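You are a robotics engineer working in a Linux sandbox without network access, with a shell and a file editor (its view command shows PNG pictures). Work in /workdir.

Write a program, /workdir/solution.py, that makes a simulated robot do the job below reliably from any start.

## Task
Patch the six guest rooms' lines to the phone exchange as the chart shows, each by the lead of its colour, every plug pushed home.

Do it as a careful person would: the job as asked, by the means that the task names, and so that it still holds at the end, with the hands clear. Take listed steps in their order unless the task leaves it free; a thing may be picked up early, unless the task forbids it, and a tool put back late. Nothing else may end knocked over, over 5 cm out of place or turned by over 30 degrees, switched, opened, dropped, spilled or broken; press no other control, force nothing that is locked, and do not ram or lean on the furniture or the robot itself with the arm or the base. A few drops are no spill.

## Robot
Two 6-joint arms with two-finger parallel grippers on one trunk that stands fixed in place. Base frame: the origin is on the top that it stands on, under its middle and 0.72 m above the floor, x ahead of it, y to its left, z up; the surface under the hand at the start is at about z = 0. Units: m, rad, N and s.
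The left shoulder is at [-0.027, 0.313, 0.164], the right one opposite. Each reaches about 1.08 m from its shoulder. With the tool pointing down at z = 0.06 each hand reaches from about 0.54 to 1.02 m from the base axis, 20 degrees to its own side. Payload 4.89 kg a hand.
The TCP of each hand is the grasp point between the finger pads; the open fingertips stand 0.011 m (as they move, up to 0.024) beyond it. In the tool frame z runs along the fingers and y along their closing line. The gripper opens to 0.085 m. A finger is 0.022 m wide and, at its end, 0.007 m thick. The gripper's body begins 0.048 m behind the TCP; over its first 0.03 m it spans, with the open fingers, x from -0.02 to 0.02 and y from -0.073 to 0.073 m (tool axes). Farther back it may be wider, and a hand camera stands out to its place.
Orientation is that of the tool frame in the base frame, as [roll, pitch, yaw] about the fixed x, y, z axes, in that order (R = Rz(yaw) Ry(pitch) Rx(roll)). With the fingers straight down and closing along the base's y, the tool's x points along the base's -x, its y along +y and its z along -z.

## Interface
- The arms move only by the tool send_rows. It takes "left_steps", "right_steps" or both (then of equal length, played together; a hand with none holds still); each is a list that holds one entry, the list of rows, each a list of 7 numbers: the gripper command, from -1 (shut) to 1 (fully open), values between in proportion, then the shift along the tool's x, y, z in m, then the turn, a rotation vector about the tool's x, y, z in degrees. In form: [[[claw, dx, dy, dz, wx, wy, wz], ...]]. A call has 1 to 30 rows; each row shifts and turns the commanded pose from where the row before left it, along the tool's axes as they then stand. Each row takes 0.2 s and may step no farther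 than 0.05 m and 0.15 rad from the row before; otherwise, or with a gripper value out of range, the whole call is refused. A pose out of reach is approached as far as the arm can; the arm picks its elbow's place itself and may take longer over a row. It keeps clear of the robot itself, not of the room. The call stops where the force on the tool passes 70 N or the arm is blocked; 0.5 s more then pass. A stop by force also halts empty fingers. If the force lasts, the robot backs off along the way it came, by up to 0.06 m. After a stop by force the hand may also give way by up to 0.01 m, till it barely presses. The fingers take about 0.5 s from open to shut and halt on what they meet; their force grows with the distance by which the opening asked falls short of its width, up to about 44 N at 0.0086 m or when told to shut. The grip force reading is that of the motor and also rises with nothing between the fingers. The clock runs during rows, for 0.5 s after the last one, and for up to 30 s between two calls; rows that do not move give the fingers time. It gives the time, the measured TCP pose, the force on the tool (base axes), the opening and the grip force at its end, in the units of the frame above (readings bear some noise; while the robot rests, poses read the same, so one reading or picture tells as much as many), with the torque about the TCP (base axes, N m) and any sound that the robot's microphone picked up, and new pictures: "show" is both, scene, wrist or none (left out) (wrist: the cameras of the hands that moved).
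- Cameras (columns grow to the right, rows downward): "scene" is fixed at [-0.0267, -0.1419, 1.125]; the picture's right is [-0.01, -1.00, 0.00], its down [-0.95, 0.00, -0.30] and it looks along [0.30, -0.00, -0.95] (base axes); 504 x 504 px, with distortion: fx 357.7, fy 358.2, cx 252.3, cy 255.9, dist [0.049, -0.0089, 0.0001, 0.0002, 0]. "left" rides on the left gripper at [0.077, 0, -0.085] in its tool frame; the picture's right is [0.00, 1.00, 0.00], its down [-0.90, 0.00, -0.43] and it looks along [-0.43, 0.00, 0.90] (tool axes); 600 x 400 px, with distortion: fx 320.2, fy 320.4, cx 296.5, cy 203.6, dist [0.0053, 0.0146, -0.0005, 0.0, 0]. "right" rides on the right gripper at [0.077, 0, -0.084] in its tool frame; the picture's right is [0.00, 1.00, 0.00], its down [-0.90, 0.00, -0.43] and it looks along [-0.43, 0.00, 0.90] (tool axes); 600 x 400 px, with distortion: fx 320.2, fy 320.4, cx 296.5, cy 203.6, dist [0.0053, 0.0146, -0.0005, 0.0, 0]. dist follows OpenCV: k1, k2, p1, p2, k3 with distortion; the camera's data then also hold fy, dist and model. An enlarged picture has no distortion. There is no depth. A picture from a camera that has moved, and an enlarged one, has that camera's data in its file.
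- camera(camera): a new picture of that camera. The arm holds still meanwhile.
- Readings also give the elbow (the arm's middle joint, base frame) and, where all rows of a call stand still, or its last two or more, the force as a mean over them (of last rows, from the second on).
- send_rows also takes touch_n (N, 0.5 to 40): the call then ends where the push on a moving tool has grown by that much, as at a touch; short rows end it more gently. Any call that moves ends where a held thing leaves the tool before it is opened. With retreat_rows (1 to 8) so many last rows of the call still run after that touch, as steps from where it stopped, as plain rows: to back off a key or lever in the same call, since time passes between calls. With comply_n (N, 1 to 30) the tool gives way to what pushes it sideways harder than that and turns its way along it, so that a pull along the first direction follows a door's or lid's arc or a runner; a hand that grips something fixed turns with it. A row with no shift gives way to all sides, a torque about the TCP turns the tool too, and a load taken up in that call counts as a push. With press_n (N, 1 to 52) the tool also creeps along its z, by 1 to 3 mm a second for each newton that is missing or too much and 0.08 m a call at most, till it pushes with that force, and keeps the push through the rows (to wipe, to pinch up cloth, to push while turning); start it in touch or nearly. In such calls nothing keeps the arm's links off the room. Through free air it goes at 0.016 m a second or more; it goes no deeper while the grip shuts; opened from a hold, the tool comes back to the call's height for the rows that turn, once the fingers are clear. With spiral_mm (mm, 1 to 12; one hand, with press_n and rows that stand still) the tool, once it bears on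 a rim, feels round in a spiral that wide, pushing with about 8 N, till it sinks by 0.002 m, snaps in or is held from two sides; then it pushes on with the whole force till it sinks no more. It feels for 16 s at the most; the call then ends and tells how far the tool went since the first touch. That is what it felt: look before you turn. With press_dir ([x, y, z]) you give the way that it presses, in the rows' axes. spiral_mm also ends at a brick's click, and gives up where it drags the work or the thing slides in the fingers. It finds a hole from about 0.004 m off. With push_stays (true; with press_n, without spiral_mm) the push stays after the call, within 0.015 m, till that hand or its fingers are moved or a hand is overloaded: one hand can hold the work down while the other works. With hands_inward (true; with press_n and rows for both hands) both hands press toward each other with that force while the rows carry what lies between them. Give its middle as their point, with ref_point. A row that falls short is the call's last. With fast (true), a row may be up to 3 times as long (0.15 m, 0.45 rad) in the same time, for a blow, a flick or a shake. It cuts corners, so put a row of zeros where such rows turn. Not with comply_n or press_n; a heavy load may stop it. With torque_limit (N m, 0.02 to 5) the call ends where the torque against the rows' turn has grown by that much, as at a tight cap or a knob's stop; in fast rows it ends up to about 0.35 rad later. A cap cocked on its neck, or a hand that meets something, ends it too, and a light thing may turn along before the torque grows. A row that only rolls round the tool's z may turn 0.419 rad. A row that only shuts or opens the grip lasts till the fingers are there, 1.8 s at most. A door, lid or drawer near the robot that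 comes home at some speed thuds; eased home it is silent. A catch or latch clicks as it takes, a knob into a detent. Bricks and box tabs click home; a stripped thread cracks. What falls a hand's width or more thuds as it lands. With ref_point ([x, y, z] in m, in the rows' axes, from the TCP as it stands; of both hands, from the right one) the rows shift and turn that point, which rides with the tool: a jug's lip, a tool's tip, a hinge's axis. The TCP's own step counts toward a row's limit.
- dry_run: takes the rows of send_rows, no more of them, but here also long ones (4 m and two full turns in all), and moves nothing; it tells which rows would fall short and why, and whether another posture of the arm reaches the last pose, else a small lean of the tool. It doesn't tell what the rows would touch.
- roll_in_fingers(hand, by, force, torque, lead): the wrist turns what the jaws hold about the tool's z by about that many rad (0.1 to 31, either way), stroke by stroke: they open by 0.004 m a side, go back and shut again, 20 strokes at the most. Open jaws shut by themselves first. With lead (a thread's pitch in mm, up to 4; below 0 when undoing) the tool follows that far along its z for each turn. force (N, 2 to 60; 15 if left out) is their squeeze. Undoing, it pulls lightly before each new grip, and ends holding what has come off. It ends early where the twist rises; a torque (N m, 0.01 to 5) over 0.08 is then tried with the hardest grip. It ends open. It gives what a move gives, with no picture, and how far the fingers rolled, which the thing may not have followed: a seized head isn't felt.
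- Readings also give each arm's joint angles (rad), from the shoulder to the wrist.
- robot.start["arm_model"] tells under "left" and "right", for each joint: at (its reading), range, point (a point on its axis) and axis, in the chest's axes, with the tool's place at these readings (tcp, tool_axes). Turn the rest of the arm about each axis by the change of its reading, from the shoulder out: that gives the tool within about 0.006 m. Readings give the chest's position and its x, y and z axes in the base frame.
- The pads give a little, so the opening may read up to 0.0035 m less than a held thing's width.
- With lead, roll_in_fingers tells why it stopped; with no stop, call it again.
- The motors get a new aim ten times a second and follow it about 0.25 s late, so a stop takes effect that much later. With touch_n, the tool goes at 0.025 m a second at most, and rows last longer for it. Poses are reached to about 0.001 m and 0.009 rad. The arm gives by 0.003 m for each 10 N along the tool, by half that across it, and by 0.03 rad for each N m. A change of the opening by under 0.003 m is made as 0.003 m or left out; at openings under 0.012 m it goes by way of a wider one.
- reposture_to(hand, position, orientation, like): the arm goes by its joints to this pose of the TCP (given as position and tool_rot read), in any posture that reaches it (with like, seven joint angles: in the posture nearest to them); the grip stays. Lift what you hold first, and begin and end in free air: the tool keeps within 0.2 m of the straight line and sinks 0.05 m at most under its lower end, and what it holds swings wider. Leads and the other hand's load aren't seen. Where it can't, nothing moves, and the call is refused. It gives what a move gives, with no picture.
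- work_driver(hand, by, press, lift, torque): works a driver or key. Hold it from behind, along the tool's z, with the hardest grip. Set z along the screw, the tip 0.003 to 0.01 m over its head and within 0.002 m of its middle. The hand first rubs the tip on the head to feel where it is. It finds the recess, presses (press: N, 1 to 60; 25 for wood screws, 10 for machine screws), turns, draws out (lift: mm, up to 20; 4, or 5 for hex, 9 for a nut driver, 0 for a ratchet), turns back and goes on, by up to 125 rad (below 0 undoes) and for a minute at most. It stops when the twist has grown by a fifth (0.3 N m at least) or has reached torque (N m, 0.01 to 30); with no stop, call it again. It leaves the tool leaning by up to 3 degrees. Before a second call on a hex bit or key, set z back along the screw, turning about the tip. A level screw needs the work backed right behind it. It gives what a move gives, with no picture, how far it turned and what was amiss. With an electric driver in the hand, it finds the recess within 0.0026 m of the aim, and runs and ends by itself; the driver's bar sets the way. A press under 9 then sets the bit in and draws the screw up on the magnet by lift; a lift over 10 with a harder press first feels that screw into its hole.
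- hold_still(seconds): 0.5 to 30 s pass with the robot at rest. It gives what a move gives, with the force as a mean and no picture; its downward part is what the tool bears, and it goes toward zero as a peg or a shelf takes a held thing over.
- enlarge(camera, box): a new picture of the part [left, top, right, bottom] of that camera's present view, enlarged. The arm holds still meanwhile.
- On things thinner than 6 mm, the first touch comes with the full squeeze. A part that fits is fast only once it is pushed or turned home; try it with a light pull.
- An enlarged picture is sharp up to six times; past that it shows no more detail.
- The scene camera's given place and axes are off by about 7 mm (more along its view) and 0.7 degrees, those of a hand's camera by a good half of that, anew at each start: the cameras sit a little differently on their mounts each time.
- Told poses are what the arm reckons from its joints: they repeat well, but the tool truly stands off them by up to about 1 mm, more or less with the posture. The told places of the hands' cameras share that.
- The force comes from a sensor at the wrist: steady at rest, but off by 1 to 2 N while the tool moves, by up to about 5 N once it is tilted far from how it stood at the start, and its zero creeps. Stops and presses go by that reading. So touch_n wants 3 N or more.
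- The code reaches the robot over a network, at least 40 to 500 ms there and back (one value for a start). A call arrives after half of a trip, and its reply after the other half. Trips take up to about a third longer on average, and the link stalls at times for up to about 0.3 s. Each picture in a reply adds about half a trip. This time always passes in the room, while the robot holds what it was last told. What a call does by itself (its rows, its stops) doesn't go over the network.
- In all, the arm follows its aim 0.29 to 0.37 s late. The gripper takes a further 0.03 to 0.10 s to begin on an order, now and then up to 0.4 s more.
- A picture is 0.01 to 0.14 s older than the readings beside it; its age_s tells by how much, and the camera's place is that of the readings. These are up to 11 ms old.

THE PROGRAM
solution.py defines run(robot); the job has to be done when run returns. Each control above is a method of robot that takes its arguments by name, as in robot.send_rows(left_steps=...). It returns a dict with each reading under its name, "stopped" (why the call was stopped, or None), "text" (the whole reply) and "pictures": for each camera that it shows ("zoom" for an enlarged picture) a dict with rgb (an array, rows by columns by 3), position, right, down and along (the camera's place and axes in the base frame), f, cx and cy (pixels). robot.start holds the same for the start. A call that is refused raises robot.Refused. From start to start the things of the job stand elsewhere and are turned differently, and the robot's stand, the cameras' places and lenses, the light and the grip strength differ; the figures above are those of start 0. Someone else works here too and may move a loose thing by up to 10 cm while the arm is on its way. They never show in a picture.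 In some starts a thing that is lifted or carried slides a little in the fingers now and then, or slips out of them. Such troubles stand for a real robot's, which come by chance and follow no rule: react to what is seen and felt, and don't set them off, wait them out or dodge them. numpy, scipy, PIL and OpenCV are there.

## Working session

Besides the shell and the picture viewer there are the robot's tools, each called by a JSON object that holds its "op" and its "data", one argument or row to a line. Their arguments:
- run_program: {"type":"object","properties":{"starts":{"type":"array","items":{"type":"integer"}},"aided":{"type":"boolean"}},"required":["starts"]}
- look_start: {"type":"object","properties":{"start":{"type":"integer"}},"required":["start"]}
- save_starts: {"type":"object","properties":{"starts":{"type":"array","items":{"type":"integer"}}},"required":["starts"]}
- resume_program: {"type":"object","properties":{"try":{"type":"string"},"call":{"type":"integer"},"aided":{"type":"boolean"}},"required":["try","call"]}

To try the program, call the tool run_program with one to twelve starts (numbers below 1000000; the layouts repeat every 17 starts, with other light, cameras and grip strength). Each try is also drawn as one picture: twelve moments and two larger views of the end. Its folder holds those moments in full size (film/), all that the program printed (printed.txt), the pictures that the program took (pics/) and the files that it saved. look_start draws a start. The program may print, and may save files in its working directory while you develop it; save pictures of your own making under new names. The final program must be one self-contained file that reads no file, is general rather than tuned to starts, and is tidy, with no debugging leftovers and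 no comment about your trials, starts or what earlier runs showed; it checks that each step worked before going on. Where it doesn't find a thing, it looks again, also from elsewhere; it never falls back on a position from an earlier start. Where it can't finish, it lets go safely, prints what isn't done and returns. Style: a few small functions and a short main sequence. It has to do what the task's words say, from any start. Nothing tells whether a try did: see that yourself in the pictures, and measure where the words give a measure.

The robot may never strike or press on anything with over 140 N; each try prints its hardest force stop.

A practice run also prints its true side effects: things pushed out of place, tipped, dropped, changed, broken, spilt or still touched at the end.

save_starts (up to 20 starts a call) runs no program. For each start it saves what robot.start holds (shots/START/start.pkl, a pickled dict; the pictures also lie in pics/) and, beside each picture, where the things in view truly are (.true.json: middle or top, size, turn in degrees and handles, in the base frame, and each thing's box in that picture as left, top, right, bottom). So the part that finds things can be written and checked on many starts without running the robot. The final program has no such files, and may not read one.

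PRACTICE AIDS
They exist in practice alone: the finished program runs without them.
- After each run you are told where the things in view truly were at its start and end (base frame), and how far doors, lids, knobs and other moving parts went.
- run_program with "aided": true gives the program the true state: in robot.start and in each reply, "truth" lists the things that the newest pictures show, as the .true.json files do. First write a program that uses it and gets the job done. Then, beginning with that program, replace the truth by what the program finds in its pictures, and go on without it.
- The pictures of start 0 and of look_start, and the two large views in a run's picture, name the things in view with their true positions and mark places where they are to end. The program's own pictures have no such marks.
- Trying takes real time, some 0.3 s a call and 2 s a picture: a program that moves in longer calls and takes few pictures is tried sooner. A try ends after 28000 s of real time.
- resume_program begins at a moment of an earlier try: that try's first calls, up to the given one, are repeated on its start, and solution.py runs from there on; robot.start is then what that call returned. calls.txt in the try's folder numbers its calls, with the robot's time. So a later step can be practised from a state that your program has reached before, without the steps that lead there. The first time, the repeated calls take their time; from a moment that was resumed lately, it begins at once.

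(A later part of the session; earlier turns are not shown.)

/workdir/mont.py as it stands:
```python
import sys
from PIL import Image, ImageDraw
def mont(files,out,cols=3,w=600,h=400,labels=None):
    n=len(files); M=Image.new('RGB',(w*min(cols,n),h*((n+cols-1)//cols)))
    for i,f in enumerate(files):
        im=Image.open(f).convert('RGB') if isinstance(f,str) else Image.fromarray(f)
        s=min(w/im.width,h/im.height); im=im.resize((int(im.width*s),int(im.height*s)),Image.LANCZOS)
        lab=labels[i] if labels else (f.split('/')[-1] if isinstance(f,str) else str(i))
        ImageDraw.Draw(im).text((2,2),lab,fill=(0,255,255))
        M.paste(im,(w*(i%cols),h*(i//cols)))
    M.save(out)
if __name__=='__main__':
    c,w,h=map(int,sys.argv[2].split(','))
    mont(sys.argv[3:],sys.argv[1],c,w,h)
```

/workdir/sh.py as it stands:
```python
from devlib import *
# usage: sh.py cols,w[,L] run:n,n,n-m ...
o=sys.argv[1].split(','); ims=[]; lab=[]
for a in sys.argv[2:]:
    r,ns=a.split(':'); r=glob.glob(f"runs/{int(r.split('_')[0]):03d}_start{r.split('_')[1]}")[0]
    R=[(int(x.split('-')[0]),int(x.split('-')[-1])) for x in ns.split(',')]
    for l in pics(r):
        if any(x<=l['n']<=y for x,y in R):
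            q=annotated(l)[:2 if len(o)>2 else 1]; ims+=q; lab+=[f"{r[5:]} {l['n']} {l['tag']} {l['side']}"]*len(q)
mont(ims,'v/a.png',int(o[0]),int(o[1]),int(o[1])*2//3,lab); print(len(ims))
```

{"op": "run_program", "data": {
  "starts": [299,301,302,303,304,306,307,309,310,312,314,315]
}}

```text
start 299: the program ran to its end; ended at 948 s after 576 calls; force stops 0; side effects: none; picture: runs/035_start299/film.png
truly, at the start (base frame, m): red patch lead middle [0.36, -0.26, 0.003]; red phone plug middle [0.471, -0.197, 0.007], turned -81.0 degrees; red phone plug middle [0.477, -0.231, 0.007], turned -81.0 degrees; yellow patch lead middle [0.388, 0.511, 0.003]; yellow phone plug middle [0.498, 0.451, 0.007], turned -127.0 degrees; yellow phone plug middle [0.478, 0.423, 0.007], turned -127.0 degrees; green patch lead middle [0.194, -0.2, 0.003]; green phone plug middle [0.319, -0.211, 0.007], turned -103.0 degrees; green phone plug middle [0.312, -0.244, 0.007], turned -103.0 degrees; blue patch lead middle [0.28, 0.461, 0.003]; blue phone plug middle [0.405, 0.448, 0.007], turned -103.0 degrees; blue phone plug middle [0.397, 0.415, 0.007], turned -103.0 degrees; white phone plug middle [0.365, -0.423, 0.007], turned -66.0 degrees; white phone plug middle [0.379, -0.454, 0.007], turned -66.0 degrees; purple patch lead middle [0.17, 0.283, 0.003]; purple phone plug middle [0.28, 0.344, 0.007], turned -69.0 degrees
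truly, at the end (base frame, m): red patch lead middle [0.212, 0.123, 0.02]; red phone plug middle [0.294, -0.013, 0.03], turned -91.0 degrees; red phone plug middle [0.295, 0.257, 0.03], turned -90.0 degrees; yellow patch lead middle [0.196, 0.123, 0.012]; yellow phone plug middle [0.294, 0.023, 0.03], turned -90.0 degrees; yellow phone plug middle [0.294, 0.221, 0.03], turned -90.0 degrees; green patch lead middle [0.231, 0.034, 0.022]; green phone plug middle [0.295, 0.185, 0.03], turned -90.0 degrees; green phone plug middle [0.294, -0.121, 0.03], turned -92.0 degrees; blue patch lead middle [0.196, 0.05, 0.011]; blue phone plug middle [0.294, -0.049, 0.03], turned -90.0 degrees; blue phone plug middle [0.294, 0.149, 0.03], turned -89.0 degrees; white patch lead middle [0.199, -0.025, 0.022]; white phone plug middle [0.294, -0.157, 0.03], turned -91.0 degrees; white phone plug middle [0.294, 0.113, 0.03], turned -90.0 degrees; purple patch lead middle [0.204, -0.018, 0.017]

start 301: the program ran to its end; ended at 1205 s after 718 calls; force stops 0; side effects: none; picture: runs/035_start301/film.png
truly, at the start (base frame, m): red patch lead middle [0.343, -0.278, 0.003]; red phone plug middle [0.453, -0.213, 0.007], turned -70.0 degrees; red phone plug middle [0.462, -0.247, 0.007], turned -63.0 degrees; yellow patch lead middle [0.433, 0.529, 0.003]; yellow phone plug middle [0.52, 0.494, 0.007], turned -69.0 degrees; yellow phone plug middle [0.532, 0.462, 0.007], turned -69.0 degrees; green patch lead middle [0.373, -0.102, 0.003]; green phone plug middle [0.496, -0.067, 0.007], turned -92.0 degrees; green phone plug middle [0.495, -0.101, 0.007], turned -92.0 degrees; blue patch lead middle [0.171, 0.558, 0.003]; blue phone plug middle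 [0.296, 0.544, 0.007], turned -104.0 degrees; blue phone plug middle [0.288, 0.511, 0.007], turned -104.0 degrees; white patch lead middle [0.257, -0.322, 0.004]; white phone plug middle [0.374, -0.276, 0.007], turned -77.0 degrees; white phone plug middle [0.381, -0.301, 0.007], turned -73.0 degrees; purple patch lead middle [0.328, 0.483, 0.003]
truly, at the end (base frame, m): red patch lead middle [0.211, 0.222, 0.02]; red phone plug middle [0.294, 0.087, 0.03], turned -91.0 degrees; red phone plug middle [0.295, 0.357, 0.03], turned -90.0 degrees; yellow patch lead middle [0.218, 0.231, 0.017]; yellow phone plug middle [0.295, 0.321, 0.03], turned -89.0 degrees; yellow phone plug middle [0.294, 0.123, 0.03], turned -90.0 degrees; green patch lead middle [0.236, 0.132, 0.024]; green phone plug middle [0.295, 0.285, 0.03], turned -90.0 degrees; green phone plug middle [0.294, -0.021, 0.03], turned -91.0 degrees; blue patch lead middle [0.195, 0.15, 0.014]; blue phone plug middle [0.294, 0.051, 0.03], turned -91.0 degrees; blue phone plug middle [0.294, 0.249, 0.03], turned -89.0 degrees; white patch lead middle [0.193, 0.075, 0.018]; white phone plug middle [0.294, 0.213, 0.03], turned -90.0 degrees; white phone plug middle [0.294, -0.057, 0.03], turned -89.0 degrees; purple patch lead middle [0.2, 0.092, 0.018]
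Trying the white lead again: something is in the way of the fingers.
Trying the white lead again: something is in the way of the fingers.
Trying the white lead again: the lead caught or slipped on the way.

start 302: the program ran to its end; ended at 1374 s after 821 calls; force stops 0; side effects: none; picture: runs/035_start302/film.png
truly, at the start (base frame, m): red patch lead middle [0.353, -0.294, 0.008]; red phone plug middle [0.47, -0.256, 0.007], turned -80.0 degrees; red phone plug middle [0.476, -0.29, 0.007], turned -80.0 degrees; yellow phone plug middle [0.373, 0.488, 0.007], turned -105.0 degrees; yellow phone plug middle [0.364, 0.455, 0.007], turned -105.0 degrees; green patch lead middle [0.252, -0.291, 0.003]; green phone plug middle [0.377, -0.281, 0.007], turned -93.0 degrees; green phone plug middle [0.375, -0.315, 0.007], turned -93.0 degrees; blue patch lead middle [0.389, 0.316, 0.003]; blue phone plug middle [0.515, 0.319, 0.007], turned -96.0 degrees; blue phone plug middle [0.511, 0.285, 0.007], turned -96.0 degrees; white patch lead middle [0.34, -0.356, 0.003]; white phone plug middle [0.464, -0.337, 0.007], turned -89.0 degrees; white phone plug middle [0.465, -0.371, 0.007], turned -89.0 degrees; purple patch lead middle [0.218, 0.281, 0.003]; purple phone plug middle [0.339, 0.314, 0.007], turned -83.0 degrees
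truly, at the end (base frame, m): red patch lead middle [0.203, 0.07, 0.029]; red phone plug middle [0.294, -0.063, 0.03], turned -91.0 degrees; red phone plug middle [0.294, 0.207, 0.03], turned -89.0 degrees; yellow patch lead middle [0.196, 0.073, 0.012]; yellow phone plug middle [0.294, -0.027, 0.03], turned -90.0 degrees; yellow phone plug middle [0.294, 0.171, 0.03], turned -89.0 degrees; green patch lead middle [0.232, -0.026, 0.039]; green phone plug middle [0.294, 0.135, 0.03], turned 91.0 degrees; green phone plug middle [0.294, -0.171, 0.03], turned -90.0 degrees; blue patch lead middle [0.195, 0.003, 0.014]; blue phone plug middle [0.294, -0.098, 0.03], turned -92.0 degrees; blue phone plug middle [0.294, 0.099, 0.03], turned -89.0 degrees; white patch lead middle [0.21, -0.071, 0.018]; white phone plug middle [0.294, -0.207, 0.03], turned -91.0 degrees; white phone plug middle [0.294, 0.063, 0.03], turned -89.0 degrees; purple patch lead middle [0.19, -0.053, 0.011]
Trying the green lead again: no hand fits around the lead.
Trying the green lead again: the lead did not come up in the fingers.
Trying the green lead again: the lead did not come up in the fingers.
Trying the green lead again: something is in the way of the fingers.
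Trying the green lead again: the lead did not come up in the fingers.
Trying the green lead again: the lead did not come up in the fingers.
Trying the green lead again: something is in the way of the fingers.

start 303: the program ran to its end; ended at 935 s after 589 calls; force stops 0; side effects: none; picture: runs/035_start303/film.png
truly, at the start (base frame, m): red patch lead middle [0.35, -0.543, 0.003]; red phone plug middle [0.472, -0.521, 0.007], turned -83.0 degrees; red phone plug middle [0.476, -0.555, 0.007], turned -83.0 degrees; yellow patch lead middle [0.25, 0.28, 0.003]; yellow phone plug middle [0.374, 0.303, 0.007], turned -87.0 degrees; yellow phone plug middle [0.376, 0.269, 0.007], turned -87.0 degrees; green patch lead middle [0.357, -0.424, 0.003]; green phone plug middle [0.483, -0.421, 0.007], turned -96.0 degrees; green phone plug middle [0.479, -0.455, 0.007], turned -96.0 degrees; blue patch lead middle [0.354, 0.248, 0.003]; blue phone plug middle [0.475, 0.268, 0.007], turned -124.0 degrees; blue phone plug middle [0.456, 0.24, 0.007], turned -124.0 degrees; white patch lead middle [0.152, -0.654, 0.003]; white phone plug middle [0.258, -0.586, 0.007], turned -65.0 degrees; white phone plug middle [0.273, -0.617, 0.007], turned -65.0 degrees; purple patch lead middle [0.297, 0.146, 0.003]
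truly, at the end (base frame, m): red patch lead middle [0.208, -0.08, 0.021]; red phone plug middle [0.294, -0.213, 0.03], turned -91.0 degrees; red phone plug middle [0.294, 0.057, 0.03], turned -90.0 degrees; yellow patch lead middle [0.197, -0.078, 0.012]; yellow phone plug middle [0.294, -0.177, 0.03], turned -91.0 degrees; yellow phone plug middle [0.294, 0.021, 0.03], turned -89.0 degrees; green patch lead middle [0.232, -0.165, 0.024]; green phone plug middle [0.294, -0.015, 0.03], turned -90.0 degrees; green phone plug middle [0.294, -0.32, 0.03], turned -92.0 degrees; blue patch lead middle [0.204, -0.168, 0.018]; blue phone plug middle [0.294, -0.249, 0.03], turned -91.0 degrees; blue phone plug middle [0.294, -0.051, 0.03], turned -90.0 degrees; white patch lead middle [0.211, -0.221, 0.02]; white phone plug middle [0.294, -0.357, 0.03], turned -91.0 degrees; white phone plug middle [0.294, -0.087, 0.03], turned -90.0 degrees; purple patch lead middle [0.19, -0.203, 0.011]
Trying the green lead again: the lead did not come up in the fingers.

start 304: the program ran to its end; ended at 885 s after 537 calls; force stops 0; side effects: none; picture: runs/035_start304/film.png
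truly, at the start (base frame, m): red patch lead middle [0.393, -0.266, 0.003]; red phone plug middle [0.508, -0.317, 0.007], turned -122.0 degrees; red phone plug middle [0.49, -0.346, 0.007], turned -122.0 degrees; yellow patch lead middle [0.256, 0.571, 0.003]; yellow phone plug middle [0.376, 0.534, 0.007], turned -115.0 degrees; yellow phone plug middle [0.362, 0.503, 0.007], turned -115.0 degrees; green patch lead middle [0.232, -0.163, 0.003]; green phone plug middle [0.339, -0.228, 0.007], turned -129.0 degrees; green phone plug middle [0.318, -0.255, 0.007], turned -129.0 degrees; blue patch lead middle [0.334, 0.366, 0.003]; blue phone plug middle [0.44, 0.434, 0.007], turned -65.0 degrees; blue phone plug middle [0.454, 0.404, 0.007], turned -65.0 degrees; white patch lead middle [0.24, -0.372, 0.003]; white phone plug middle [0.361, -0.407, 0.007], turned -114.0 degrees; white phone plug middle [0.347, -0.438, 0.007], turned -114.0 degrees; purple patch lead middle [0.325, 0.3, 0.003]
truly, at the end (base frame, m): red patch lead middle [0.202, 0.112, 0.016]; red phone plug middle [0.294, -0.013, 0.03], turned -91.0 degrees; red phone plug middle [0.295, 0.257, 0.03], turned -90.0 degrees; yellow patch lead middle [0.196, 0.123, 0.013]; yellow phone plug middle [0.294, 0.023, 0.03], turned -91.0 degrees; yellow phone plug middle [0.294, 0.221, 0.03], turned -89.0 degrees; green patch lead middle [0.232, 0.033, 0.024]; green phone plug middle [0.294, 0.185, 0.03], turned -90.0 degrees; green phone plug middle [0.294, -0.121, 0.03], turned -91.0 degrees; blue patch lead middle [0.2, 0.052, 0.011]; blue phone plug middle [0.294, -0.049, 0.03], turned -90.0 degrees; blue phone plug middle [0.294, 0.149, 0.03], turned -90.0 degrees; white patch lead middle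 [0.211, -0.021, 0.02]; white phone plug middle [0.294, -0.157, 0.03], turned -90.0 degrees; white phone plug middle [0.294, 0.113, 0.03], turned -90.0 degrees; purple patch lead middle [0.187, -0.002, 0.012]

start 306: the program ran to its end; ended at 1045 s after 581 calls; force stops 0; side effects: none; picture: runs/035_start306/film.png
truly, at the start (base frame, m): red patch lead middle [0.367, -0.47, 0.003]; red phone plug middle [0.491, -0.456, 0.007], turned -94.0 degrees; red phone plug middle [0.489, -0.49, 0.007], turned -94.0 degrees; yellow patch lead middle [0.204, 0.278, 0.003]; yellow phone plug middle [0.317, 0.334, 0.007], turned -72.0 degrees; yellow phone plug middle [0.328, 0.301, 0.007], turned -72.0 degrees; green phone plug middle [0.343, -0.423, 0.007], turned -72.0 degrees; green phone plug middle [0.356, -0.455, 0.007], turned -67.0 degrees; blue patch lead middle [0.371, 0.197, 0.003]; blue phone plug middle [0.475, 0.264, 0.007], turned -58.0 degrees; blue phone plug middle [0.493, 0.235, 0.007], turned -58.0 degrees; white patch lead middle [0.22, -0.561, 0.004]; purple patch lead middle [0.186, 0.111, 0.003]; purple phone plug middle [0.307, 0.143, 0.007], turned -83.0 degrees; purple phone plug middle [0.311, 0.109, 0.007], turned -83.0 degrees; patch chart middle [0.569, -0.122, 0.133], turned -87.0 degrees
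truly, at the end (base frame, m): red patch lead middle [0.206, -0.078, 0.023]; red phone plug middle [0.294, -0.213, 0.03], turned -90.0 degrees; red phone plug middle [0.294, 0.057, 0.03], turned -90.0 degrees; yellow patch lead middle [0.196, -0.078, 0.014]; yellow phone plug middle [0.294, -0.177, 0.03], turned -90.0 degrees; yellow phone plug middle [0.294, 0.021, 0.03], turned -90.0 degrees; green patch lead middle [0.23, -0.167, 0.025]; green phone plug middle [0.294, -0.015, 0.03], turned -90.0 degrees; green phone plug middle [0.294, -0.321, 0.03], turned -91.0 degrees; blue patch lead middle [0.196, -0.15, 0.012]; blue phone plug middle [0.294, -0.249, 0.03], turned -90.0 degrees; blue phone plug middle [0.294, -0.051, 0.03], turned -90.0 degrees; white patch lead middle [0.199, -0.223, 0.02]; white phone plug middle [0.294, -0.357, 0.03], turned -91.0 degrees; white phone plug middle [0.294, -0.087, 0.03], turned -90.0 degrees; purple patch lead middle [0.203, -0.218, 0.019]

start 307: the program ran to its end; ended at 1089 s after 612 calls; force stops 0; side effects: none; picture: runs/035_start307/film.png
truly, at the start (base frame, m): red patch lead middle [0.341, -0.225, 0.003]; red phone plug middle [0.465, -0.242, 0.007], turned -105.0 degrees; red phone plug middle [0.456, -0.274, 0.007], turned -105.0 degrees; yellow patch lead middle [0.385, 0.519, 0.007]; yellow phone plug middle [0.509, 0.521, 0.007], turned -95.0 degrees; yellow phone plug middle [0.505, 0.487, 0.007], turned -95.0 degrees; green patch lead middle [0.36, -0.156, 0.003]; green phone plug middle [0.481, -0.121, 0.007], turned -82.0 degrees; green phone plug middle [0.486, -0.155, 0.007], turned -82.0 degrees; blue patch lead middle [0.295, 0.534, 0.003]; blue phone plug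 middle [0.421, 0.519, 0.007], turned -100.0 degrees; blue phone plug middle [0.411, 0.491, 0.007], turned -100.0 degrees; white patch lead middle [0.189, -0.312, 0.003]; white phone plug middle [0.311, -0.342, 0.007], turned -112.0 degrees; white phone plug middle [0.299, -0.374, 0.007], turned -112.0 degrees; carton of cable clips middle [0.575, -0.425, 0.03], turned -90.0 degrees
truly, at the end (base frame, m): red patch lead middle [0.209, 0.172, 0.023]; red phone plug middle [0.294, 0.037, 0.03], turned -91.0 degrees; red phone plug middle [0.295, 0.307, 0.03], turned -90.0 degrees; yellow patch lead middle [0.204, 0.169, 0.015]; yellow phone plug middle [0.294, 0.073, 0.03], turned -90.0 degrees; yellow phone plug middle [0.295, 0.271, 0.03], turned -90.0 degrees; green patch lead middle [0.209, 0.082, 0.02]; green phone plug middle [0.294, -0.071, 0.03], turned -90.0 degrees; green phone plug middle [0.295, 0.235, 0.03], turned -90.0 degrees; blue patch lead middle [0.195, 0.101, 0.014]; blue phone plug middle [0.294, 0.001, 0.03], turned -90.0 degrees; blue phone plug middle [0.294, 0.199, 0.03], turned -89.0 degrees; white patch lead middle [0.197, 0.027, 0.025]; white phone plug middle [0.294, -0.107, 0.03], turned -90.0 degrees; white phone plug middle [0.294, 0.163, 0.029], turned -90.0 degrees; purple patch lead middle [0.205, 0.04, 0.016]

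start 309: the program ran to its end; ended at 1020 s after 541 calls; force stops 0; side effects: none; picture: runs/035_start309/film.png
truly, at the start (base frame, m): red patch lead middle [0.218, -0.208, 0.003]; red phone plug middle [0.344, -0.206, 0.007], turned -97.0 degrees; red phone plug middle [0.34, -0.24, 0.007], turned -97.0 degrees; yellow patch lead middle [0.182, 0.61, 0.003]; green patch lead middle [0.257, -0.092, 0.003]; green phone plug middle [0.378, -0.126, 0.007], turned -114.0 degrees; green phone plug middle [0.364, -0.158, 0.007], turned -114.0 degrees; blue patch lead middle [0.4, 0.409, 0.003]; blue phone plug middle [0.522, 0.438, 0.007], turned -84.0 degrees; blue phone plug middle [0.526, 0.405, 0.007], turned -84.0 degrees; white patch lead middle [0.372, -0.269, 0.003]; white phone plug middle [0.497, -0.254, 0.007], turned -91.0 degrees; white phone plug middle [0.496, -0.288, 0.007], turned -91.0 degrees; purple phone plug middle [0.37, 0.468, 0.007], turned -124.0 degrees; purple phone plug middle [0.351, 0.441, 0.007], turned -123.0 degrees; patch chart middle [0.546, 0.076, 0.133], turned -88.0 degrees
truly, at the end (base frame, m): red patch lead middle [0.202, 0.216, 0.039]; red phone plug middle [0.294, 0.087, 0.03], turned -90.0 degrees; red phone plug middle [0.295, 0.357, 0.03], turned -90.0 degrees; yellow patch lead middle [0.197, 0.217, 0.013]; yellow phone plug middle [0.294, 0.123, 0.03], turned -90.0 degrees; yellow phone plug middle [0.295, 0.321, 0.03], turned -89.0 degrees; green patch lead middle [0.231, 0.133, 0.024]; green phone plug middle [0.295, 0.285, 0.03], turned -90.0 degrees; green phone plug middle [0.294, -0.021, 0.03], turned -90.0 degrees; blue patch lead middle [0.2, 0.172, 0.026]; blue phone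 plug middle [0.294, 0.051, 0.03], turned -91.0 degrees; blue phone plug middle [0.294, 0.249, 0.03], turned -89.0 degrees; white patch lead middle [0.21, 0.078, 0.023]; white phone plug middle [0.294, -0.057, 0.03], turned -90.0 degrees; white phone plug middle [0.294, 0.213, 0.03], turned -90.0 degrees; purple patch lead middle [0.189, 0.097, 0.011]

start 310: the program ran to its end; ended at 911 s after 565 calls; force stops 0; side effects: none; picture: runs/035_start310/film.png
truly, at the start (base frame, m): red patch lead middle [0.401, -0.49, 0.003]; red phone plug middle [0.525, -0.479, 0.007], turned -121.0 degrees; red phone plug middle [0.508, -0.508, 0.007], turned -121.0 degrees; yellow patch lead middle [0.375, 0.269, 0.003]; yellow phone plug middle [0.494, 0.279, 0.007], turned -79.0 degrees; yellow phone plug middle [0.501, 0.246, 0.007], turned -80.0 degrees; green patch lead middle [0.261, -0.39, 0.003]; green phone plug middle [0.377, -0.439, 0.007], turned -121.0 degrees; green phone plug middle [0.36, -0.468, 0.007], turned -121.0 degrees; blue patch lead middle [0.243, 0.2, 0.004]; blue phone plug middle [0.365, 0.243, 0.007], turned -79.0 degrees; blue phone plug middle [0.363, 0.209, 0.007], turned -74.0 degrees; white patch lead middle [0.182, -0.699, 0.003]; white phone plug middle [0.269, -0.608, 0.007], turned -51.0 degrees; white phone plug middle [0.29, -0.635, 0.007], turned -51.0 degrees; purple patch lead middle [0.152, 0.159, 0.004]
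truly, at the end (base frame, m): red patch lead middle [0.214, -0.076, 0.021]; red phone plug middle [0.294, -0.213, 0.03], turned -90.0 degrees; red phone plug middle [0.294, 0.057, 0.03], turned -90.0 degrees; yellow patch lead middle [0.196, -0.079, 0.012]; yellow phone plug middle [0.294, -0.177, 0.03], turned -91.0 degrees; yellow phone plug middle [0.294, 0.021, 0.03], turned -89.0 degrees; green patch lead middle [0.222, -0.175, 0.025]; green phone plug middle [0.294, -0.321, 0.03], turned -90.0 degrees; green phone plug middle [0.294, -0.015, 0.03], turned -89.0 degrees; blue patch lead middle [0.199, -0.149, 0.016]; blue phone plug middle [0.294, -0.249, 0.03], turned -90.0 degrees; blue phone plug middle [0.294, -0.051, 0.03], turned -89.0 degrees; white patch lead middle [0.211, -0.221, 0.019]; white phone plug middle [0.294, -0.357, 0.03], turned -90.0 degrees; white phone plug middle [0.294, -0.087, 0.03], turned -90.0 degrees; purple patch lead middle [0.2, -0.188, 0.013]

start 312: the program ran to its end; ended at 1145 s after 579 calls; force stops 0; side effects: none; picture: runs/035_start312/film.png
truly, at the start (base frame, m): red patch lead middle [0.388, -0.096, 0.033]; red phone plug middle [0.503, -0.1, 0.007], turned -99.0 degrees; red phone plug middle [0.498, -0.133, 0.007], turned -99.0 degrees; yellow patch lead middle [0.389, 0.487, 0.003]; yellow phone plug middle [0.497, 0.531, 0.007], turned -57.0 degrees; yellow phone plug middle [0.515, 0.503, 0.007], turned -57.0 degrees; green patch lead middle [0.298, -0.194, 0.003]; green phone plug middle [0.413, -0.142, 0.007], turned -73.0 degrees; green phone plug middle [0.423, -0.175, 0.007], turned -73.0 degrees; blue patch lead middle [0.296, 0.534, 0.003]; blue phone plug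 middle [0.418, 0.564, 0.007], turned -84.0 degrees; blue phone plug middle [0.422, 0.53, 0.007], turned -84.0 degrees; white patch lead middle [0.293, -0.373, 0.003]; white phone plug middle [0.387, -0.29, 0.007], turned -56.0 degrees; white phone plug middle [0.406, -0.318, 0.007], turned -56.0 degrees; purple patch lead middle [0.283, 0.445, 0.003]
truly, at the end (base frame, m): red patch lead middle [0.22, 0.223, 0.018]; red phone plug middle [0.294, 0.087, 0.03], turned -91.0 degrees; red phone plug middle [0.295, 0.357, 0.03], turned -90.0 degrees; yellow patch lead middle [0.211, 0.209, 0.013]; yellow phone plug middle [0.295, 0.123, 0.03], turned -90.0 degrees; yellow phone plug middle [0.295, 0.321, 0.03], turned -89.0 degrees; green patch lead middle [0.205, 0.128, 0.02]; green phone plug middle [0.294, -0.021, 0.03], turned -91.0 degrees; green phone plug middle [0.295, 0.285, 0.03], turned -90.0 degrees; blue patch lead middle [0.192, 0.153, 0.014]; blue phone plug middle [0.294, 0.051, 0.03], turned -90.0 degrees; blue phone plug middle [0.295, 0.249, 0.03], turned -89.0 degrees; white patch lead middle [0.208, 0.077, 0.021]; white phone plug middle [0.294, -0.057, 0.03], turned -91.0 degrees; white phone plug middle [0.295, 0.213, 0.03], turned -90.0 degrees; purple patch lead middle [0.203, 0.091, 0.015]

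start 314: the program ran to its end; ended at 1224 s after 617 calls; force stops 0; side effects: none; picture: runs/035_start314/film.png
truly, at the start (base frame, m): red patch lead middle [0.239, -0.545, 0.003]; red phone plug middle [0.356, -0.499, 0.007], turned -76.0 degrees; red phone plug middle [0.364, -0.532, 0.007], turned -76.0 degrees; yellow patch lead middle [0.21, 0.264, 0.003]; yellow phone plug middle [0.319, 0.327, 0.007], turned -68.0 degrees; yellow phone plug middle [0.332, 0.295, 0.007], turned -68.0 degrees; green patch lead middle [0.407, -0.377, 0.003]; green phone plug middle [0.515, -0.327, 0.007], turned -115.0 degrees; green phone plug middle [0.501, -0.358, 0.007], turned -115.0 degrees; blue patch lead middle [0.151, 0.163, 0.004]; blue phone plug middle [0.258, 0.237, 0.007], turned -58.0 degrees; blue phone plug middle [0.259, 0.212, 0.007], turned -51.0 degrees; white patch lead middle [0.424, -0.519, 0.005]; white phone plug middle [0.527, -0.449, 0.007], turned -63.0 degrees; white phone plug middle [0.542, -0.48, 0.007], turned -63.0 degrees; purple patch lead middle [0.233, 0.126, 0.003]
truly, at the end (base frame, m): red patch lead middle [0.208, -0.081, 0.024]; red phone plug middle [0.294, -0.213, 0.03], turned -90.0 degrees; red phone plug middle [0.295, 0.057, 0.03], turned -90.0 degrees; yellow patch lead middle [0.196, -0.078, 0.013]; yellow phone plug middle [0.294, -0.177, 0.03], turned -90.0 degrees; yellow phone plug middle [0.294, 0.021, 0.03], turned -90.0 degrees; green patch lead middle [0.241, -0.182, 0.029]; green phone plug middle [0.294, -0.015, 0.03], turned -90.0 degrees; green phone plug middle [0.294, -0.321, 0.03], turned -89.0 degrees; blue patch lead middle [0.197, -0.15, 0.011]; blue phone plug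 middle [0.294, -0.249, 0.03], turned -91.0 degrees; blue phone plug middle [0.294, -0.051, 0.03], turned -90.0 degrees; white patch lead middle [0.198, -0.229, 0.022]; white phone plug middle [0.294, -0.357, 0.03], turned -91.0 degrees; white phone plug middle [0.294, -0.087, 0.03], turned -90.0 degrees; purple patch lead middle [0.205, -0.219, 0.016]

start 315: the program ran to its end; ended at 857 s after 536 calls; force stops 0; side effects: none; picture: runs/035_start315/film.png
truly, at the start (base frame, m): red patch lead middle [0.318, -0.494, 0.003]; red phone plug middle [0.444, -0.492, 0.007], turned -97.0 degrees; red phone plug middle [0.439, -0.526, 0.007], turned -97.0 degrees; yellow patch lead middle [0.353, 0.224, 0.003]; yellow phone plug middle [0.478, 0.221, 0.007], turned -99.0 degrees; yellow phone plug middle [0.473, 0.188, 0.007], turned -99.0 degrees; green patch lead middle [0.3, -0.431, 0.003]; green phone plug middle [0.424, -0.409, 0.007], turned -88.0 degrees; green phone plug middle [0.426, -0.443, 0.007], turned -88.0 degrees; blue patch lead middle [0.211, 0.241, 0.004]; blue phone plug middle [0.336, 0.224, 0.007], turned -105.0 degrees; blue phone plug middle [0.326, 0.191, 0.007], turned -105.0 degrees; white patch lead middle [0.189, -0.647, 0.003]; white phone plug middle [0.296, -0.582, 0.007], turned -66.0 degrees; white phone plug middle [0.31, -0.613, 0.007], turned -66.0 degrees; purple patch lead middle [0.214, 0.132, 0.003]
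truly, at the end (base frame, m): red patch lead middle [0.203, -0.1, 0.02]; red phone plug middle [0.294, -0.213, 0.03], turned -90.0 degrees; red phone plug middle [0.294, 0.057, 0.03], turned -90.0 degrees; yellow patch lead middle [0.196, -0.078, 0.014]; yellow phone plug middle [0.294, -0.177, 0.03], turned -90.0 degrees; yellow phone plug middle [0.294, 0.021, 0.03], turned -89.0 degrees; green patch lead middle [0.211, -0.162, 0.018]; green phone plug middle [0.294, -0.321, 0.03], turned -90.0 degrees; green phone plug middle [0.294, -0.015, 0.03], turned -90.0 degrees; blue patch lead middle [0.196, -0.149, 0.012]; blue phone plug middle [0.294, -0.249, 0.03], turned -90.0 degrees; blue phone plug middle [0.294, -0.051, 0.03], turned -90.0 degrees; white patch lead middle [0.211, -0.221, 0.018]; white phone plug middle [0.294, -0.357, 0.03], turned -90.0 degrees; white phone plug middle [0.294, -0.087, 0.03], turned -90.0 degrees; purple patch lead middle [0.203, -0.204, 0.022]
```

```bash
cd /workdir && cat > endpics.py <<'EOF'
import sys,glob,numpy as np
from PIL import Image
from mont import mont
ims=[];lab=[]
for d in sorted(glob.glob('runs/%03d_start*'%int(sys.argv[1]))):
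    Z=sorted(glob.glob(d+'/pics/*_zoom.png'),key=lambda f:int(f.split('/')[-1].split('_')[0]))
    for f in Z[-1],Z[-2]:
        a=np.array(Image.open(f).convert('RGB')); h=len(a); ims.append(a[int(h*.25):int(h*.72)]); lab.append(d[9:])
mont(ims,'v/a.png',4,450,145,lab)
EOF
python3 endpics.py 35; ls runs/035_start302/pics | grep zoom.png | sed 's/_zoom.png//' | sort -n | tr '\n' ' '
```

```text
013 017 020 023 027 030 034 037 122 126 129 132 136 140 143 147 226 229 236 239 243 246 257 271 274 286 300 303 314 327 334 349 362 365 376 389 392 402 417 420 429 441 444 458 461 472 484 487 496 509 512 522 534 537 546 558 562 565 580 583 586 590 605 608 611 614 622 625 628 631 634 637 640 643 657 660 663 666 682 685 688 691 705 708 721 724 738 741 751 765 770 773 778 781 786 792 797 800 803 818 821 829 832 845 848 857 871 876 
```

View /workdir/v/a.png

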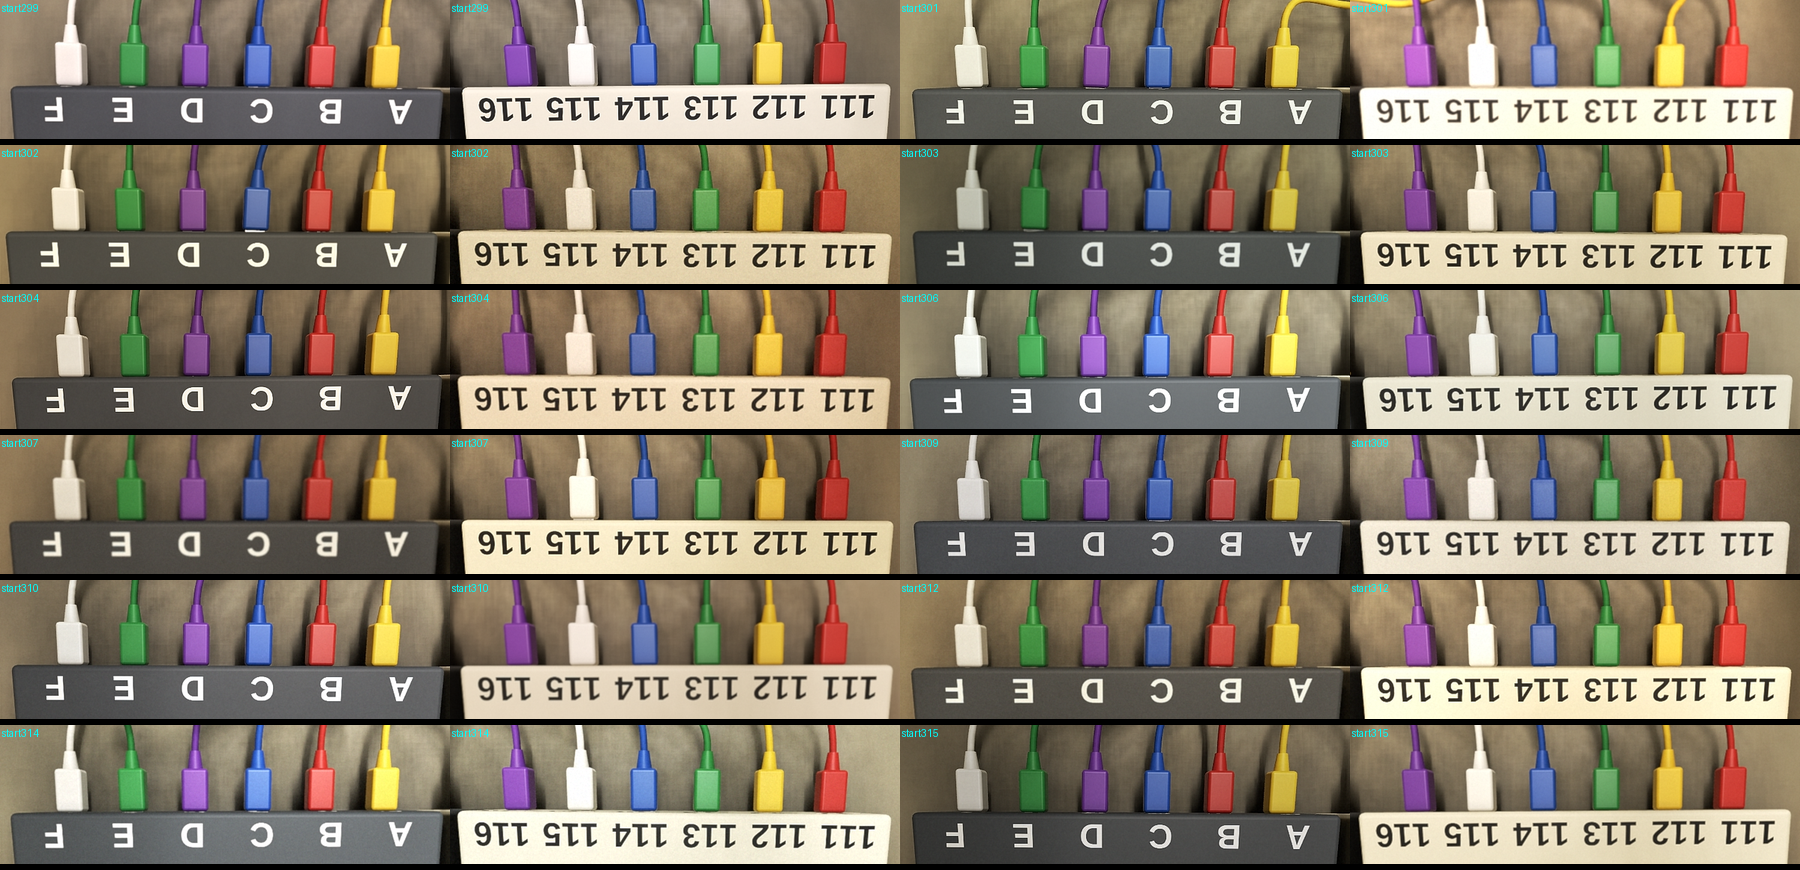

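```bash
cd /workdir/runs/035_start302/pics && python3 ../../../mont.py /workdir/v/a.png 5,380,253 $(for n in 534 537 562 565 580 586 605 640 657 663 682 688 705 721 738 765 800 818 829 845; do echo ${n}_zoom.png; done); cd /workdir; python3 lg.py 24_64 -a | cut -c1-200; cp v/a.png v/b.png; python3 sh.py 4,450 32_131:545-632
```

```text
== runs/024_start64
purple>116@223 | left direct 0.90 [33 278 7] [6 0 0] 0.02 | took 0.0151 29.7 | held 0.16 x -0.5 z -0.7 pitch -2.2 gap 0.0149 | in at 0.0 0.0
purple>D@246 | left direct 0.88 [6 309 7] [49 0 0] 0.026000000000000002 | took 0.0151 29.3 | held 0.64 x -0.1 z 0.2 pitch 1.0 gap 0.0149 | in at 0.0 0.0
yellow>112@270 | left direct 0.93 [55 457 7] [-15 0 0] 0.02 | took 0.0149 30.3 | held 0.03 x 0.9 z 0.0 pitch 0.4 gap 0.0149 | in at 0.0 0.0
yellow>A@294 | left direct 0.94 [-8 409 7] [45 7 -0] 0.026000000000000002 | took 0.0149 30.3 | held 0.65 x -0.9 z 0.0 pitch 0.3 gap 0.0149 | in at 0.0 0.0
blue>114@326 | left direct 0.85 [201 284 7] [-6 0 0] 0.02 | took 0.0149 29.7 | held 0.29 x 0.1 z -0.5 pitch 0.6 gap 0.0149 | in at 0.0 0.0
blue>C@350 | left direct 0.84 [-1 295 7] [34 0 0] 0.026000000000000002 | took 0.0151 29.7 | held 0.71 x 0.2 z 0.3 pitch -0.3 gap 0.0149 | in at 0.0 0.0
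white>F@374 | right direct 0.91 [150 -337 7] [2 0 0] 0.02 | took 0.0149 29.8 | held 0.72 x -0.6 z -1.3 pitch 0.3 gap 0.0149 | in at 0.0 0.0
white>115@399 | right direct 0.92 [34 -355 7] [-15 0 0] 0.026000000000000002 | took 0.0151 29.6 | held -0.02 x -1.4 z -0.7 pitch -1.9 gap 0.0149 | in at 0.0 0.0
red>B@423 | right direct 0.94 [158 -259 7] [11 0 0] 0.02 | took 0.0151 29.6 | held 0.78 x -1.0 z -1.0 pitch 0.0 gap 0.0149 | in at 0.0 0.0
red>111@446 | right cord 0.00 [12 -274 6] [-18 12 -0] 0.018000000000000002 | took 0.0032 29.6 | lay 0.8 0 [17 -391 7] -68
red>111@462 | left cord 0.00 [-28 -330 3] [-49 0 0] 0.018000000000000002 | took 0.0029 29.9 | lay 0.8 0 [-43 -406 7] -79
red>111@484 | left direct 0.93 [-52 -404 7] [-84 0 0] 0.026000000000000002 | took 0.0149 29.7 | held 0.20 x -0.4 z -0.9 pitch 0.7 gap 0.0149 | in at 0.0 0.0
green>E@514 | right direct 0.93 [62 -317 7] [-6 0 0] 0.026000000000000002 | took 0.0149 29.5 | held 0.50 x -1.6 z -3.9 pitch -5.3 gap 0.0149 | in at 0.0 0.0
green>113@539 | left direct 0.93 [-100 -307 7] [-56 0 0] 0.026000000000000002 | took 0.0151 29.5 | held 0.33 x -0.2 z -0.5 pitch 0.6 gap 0.0151 | in at 0.0 0.0 | LEFT [] 583 953.0
18
```

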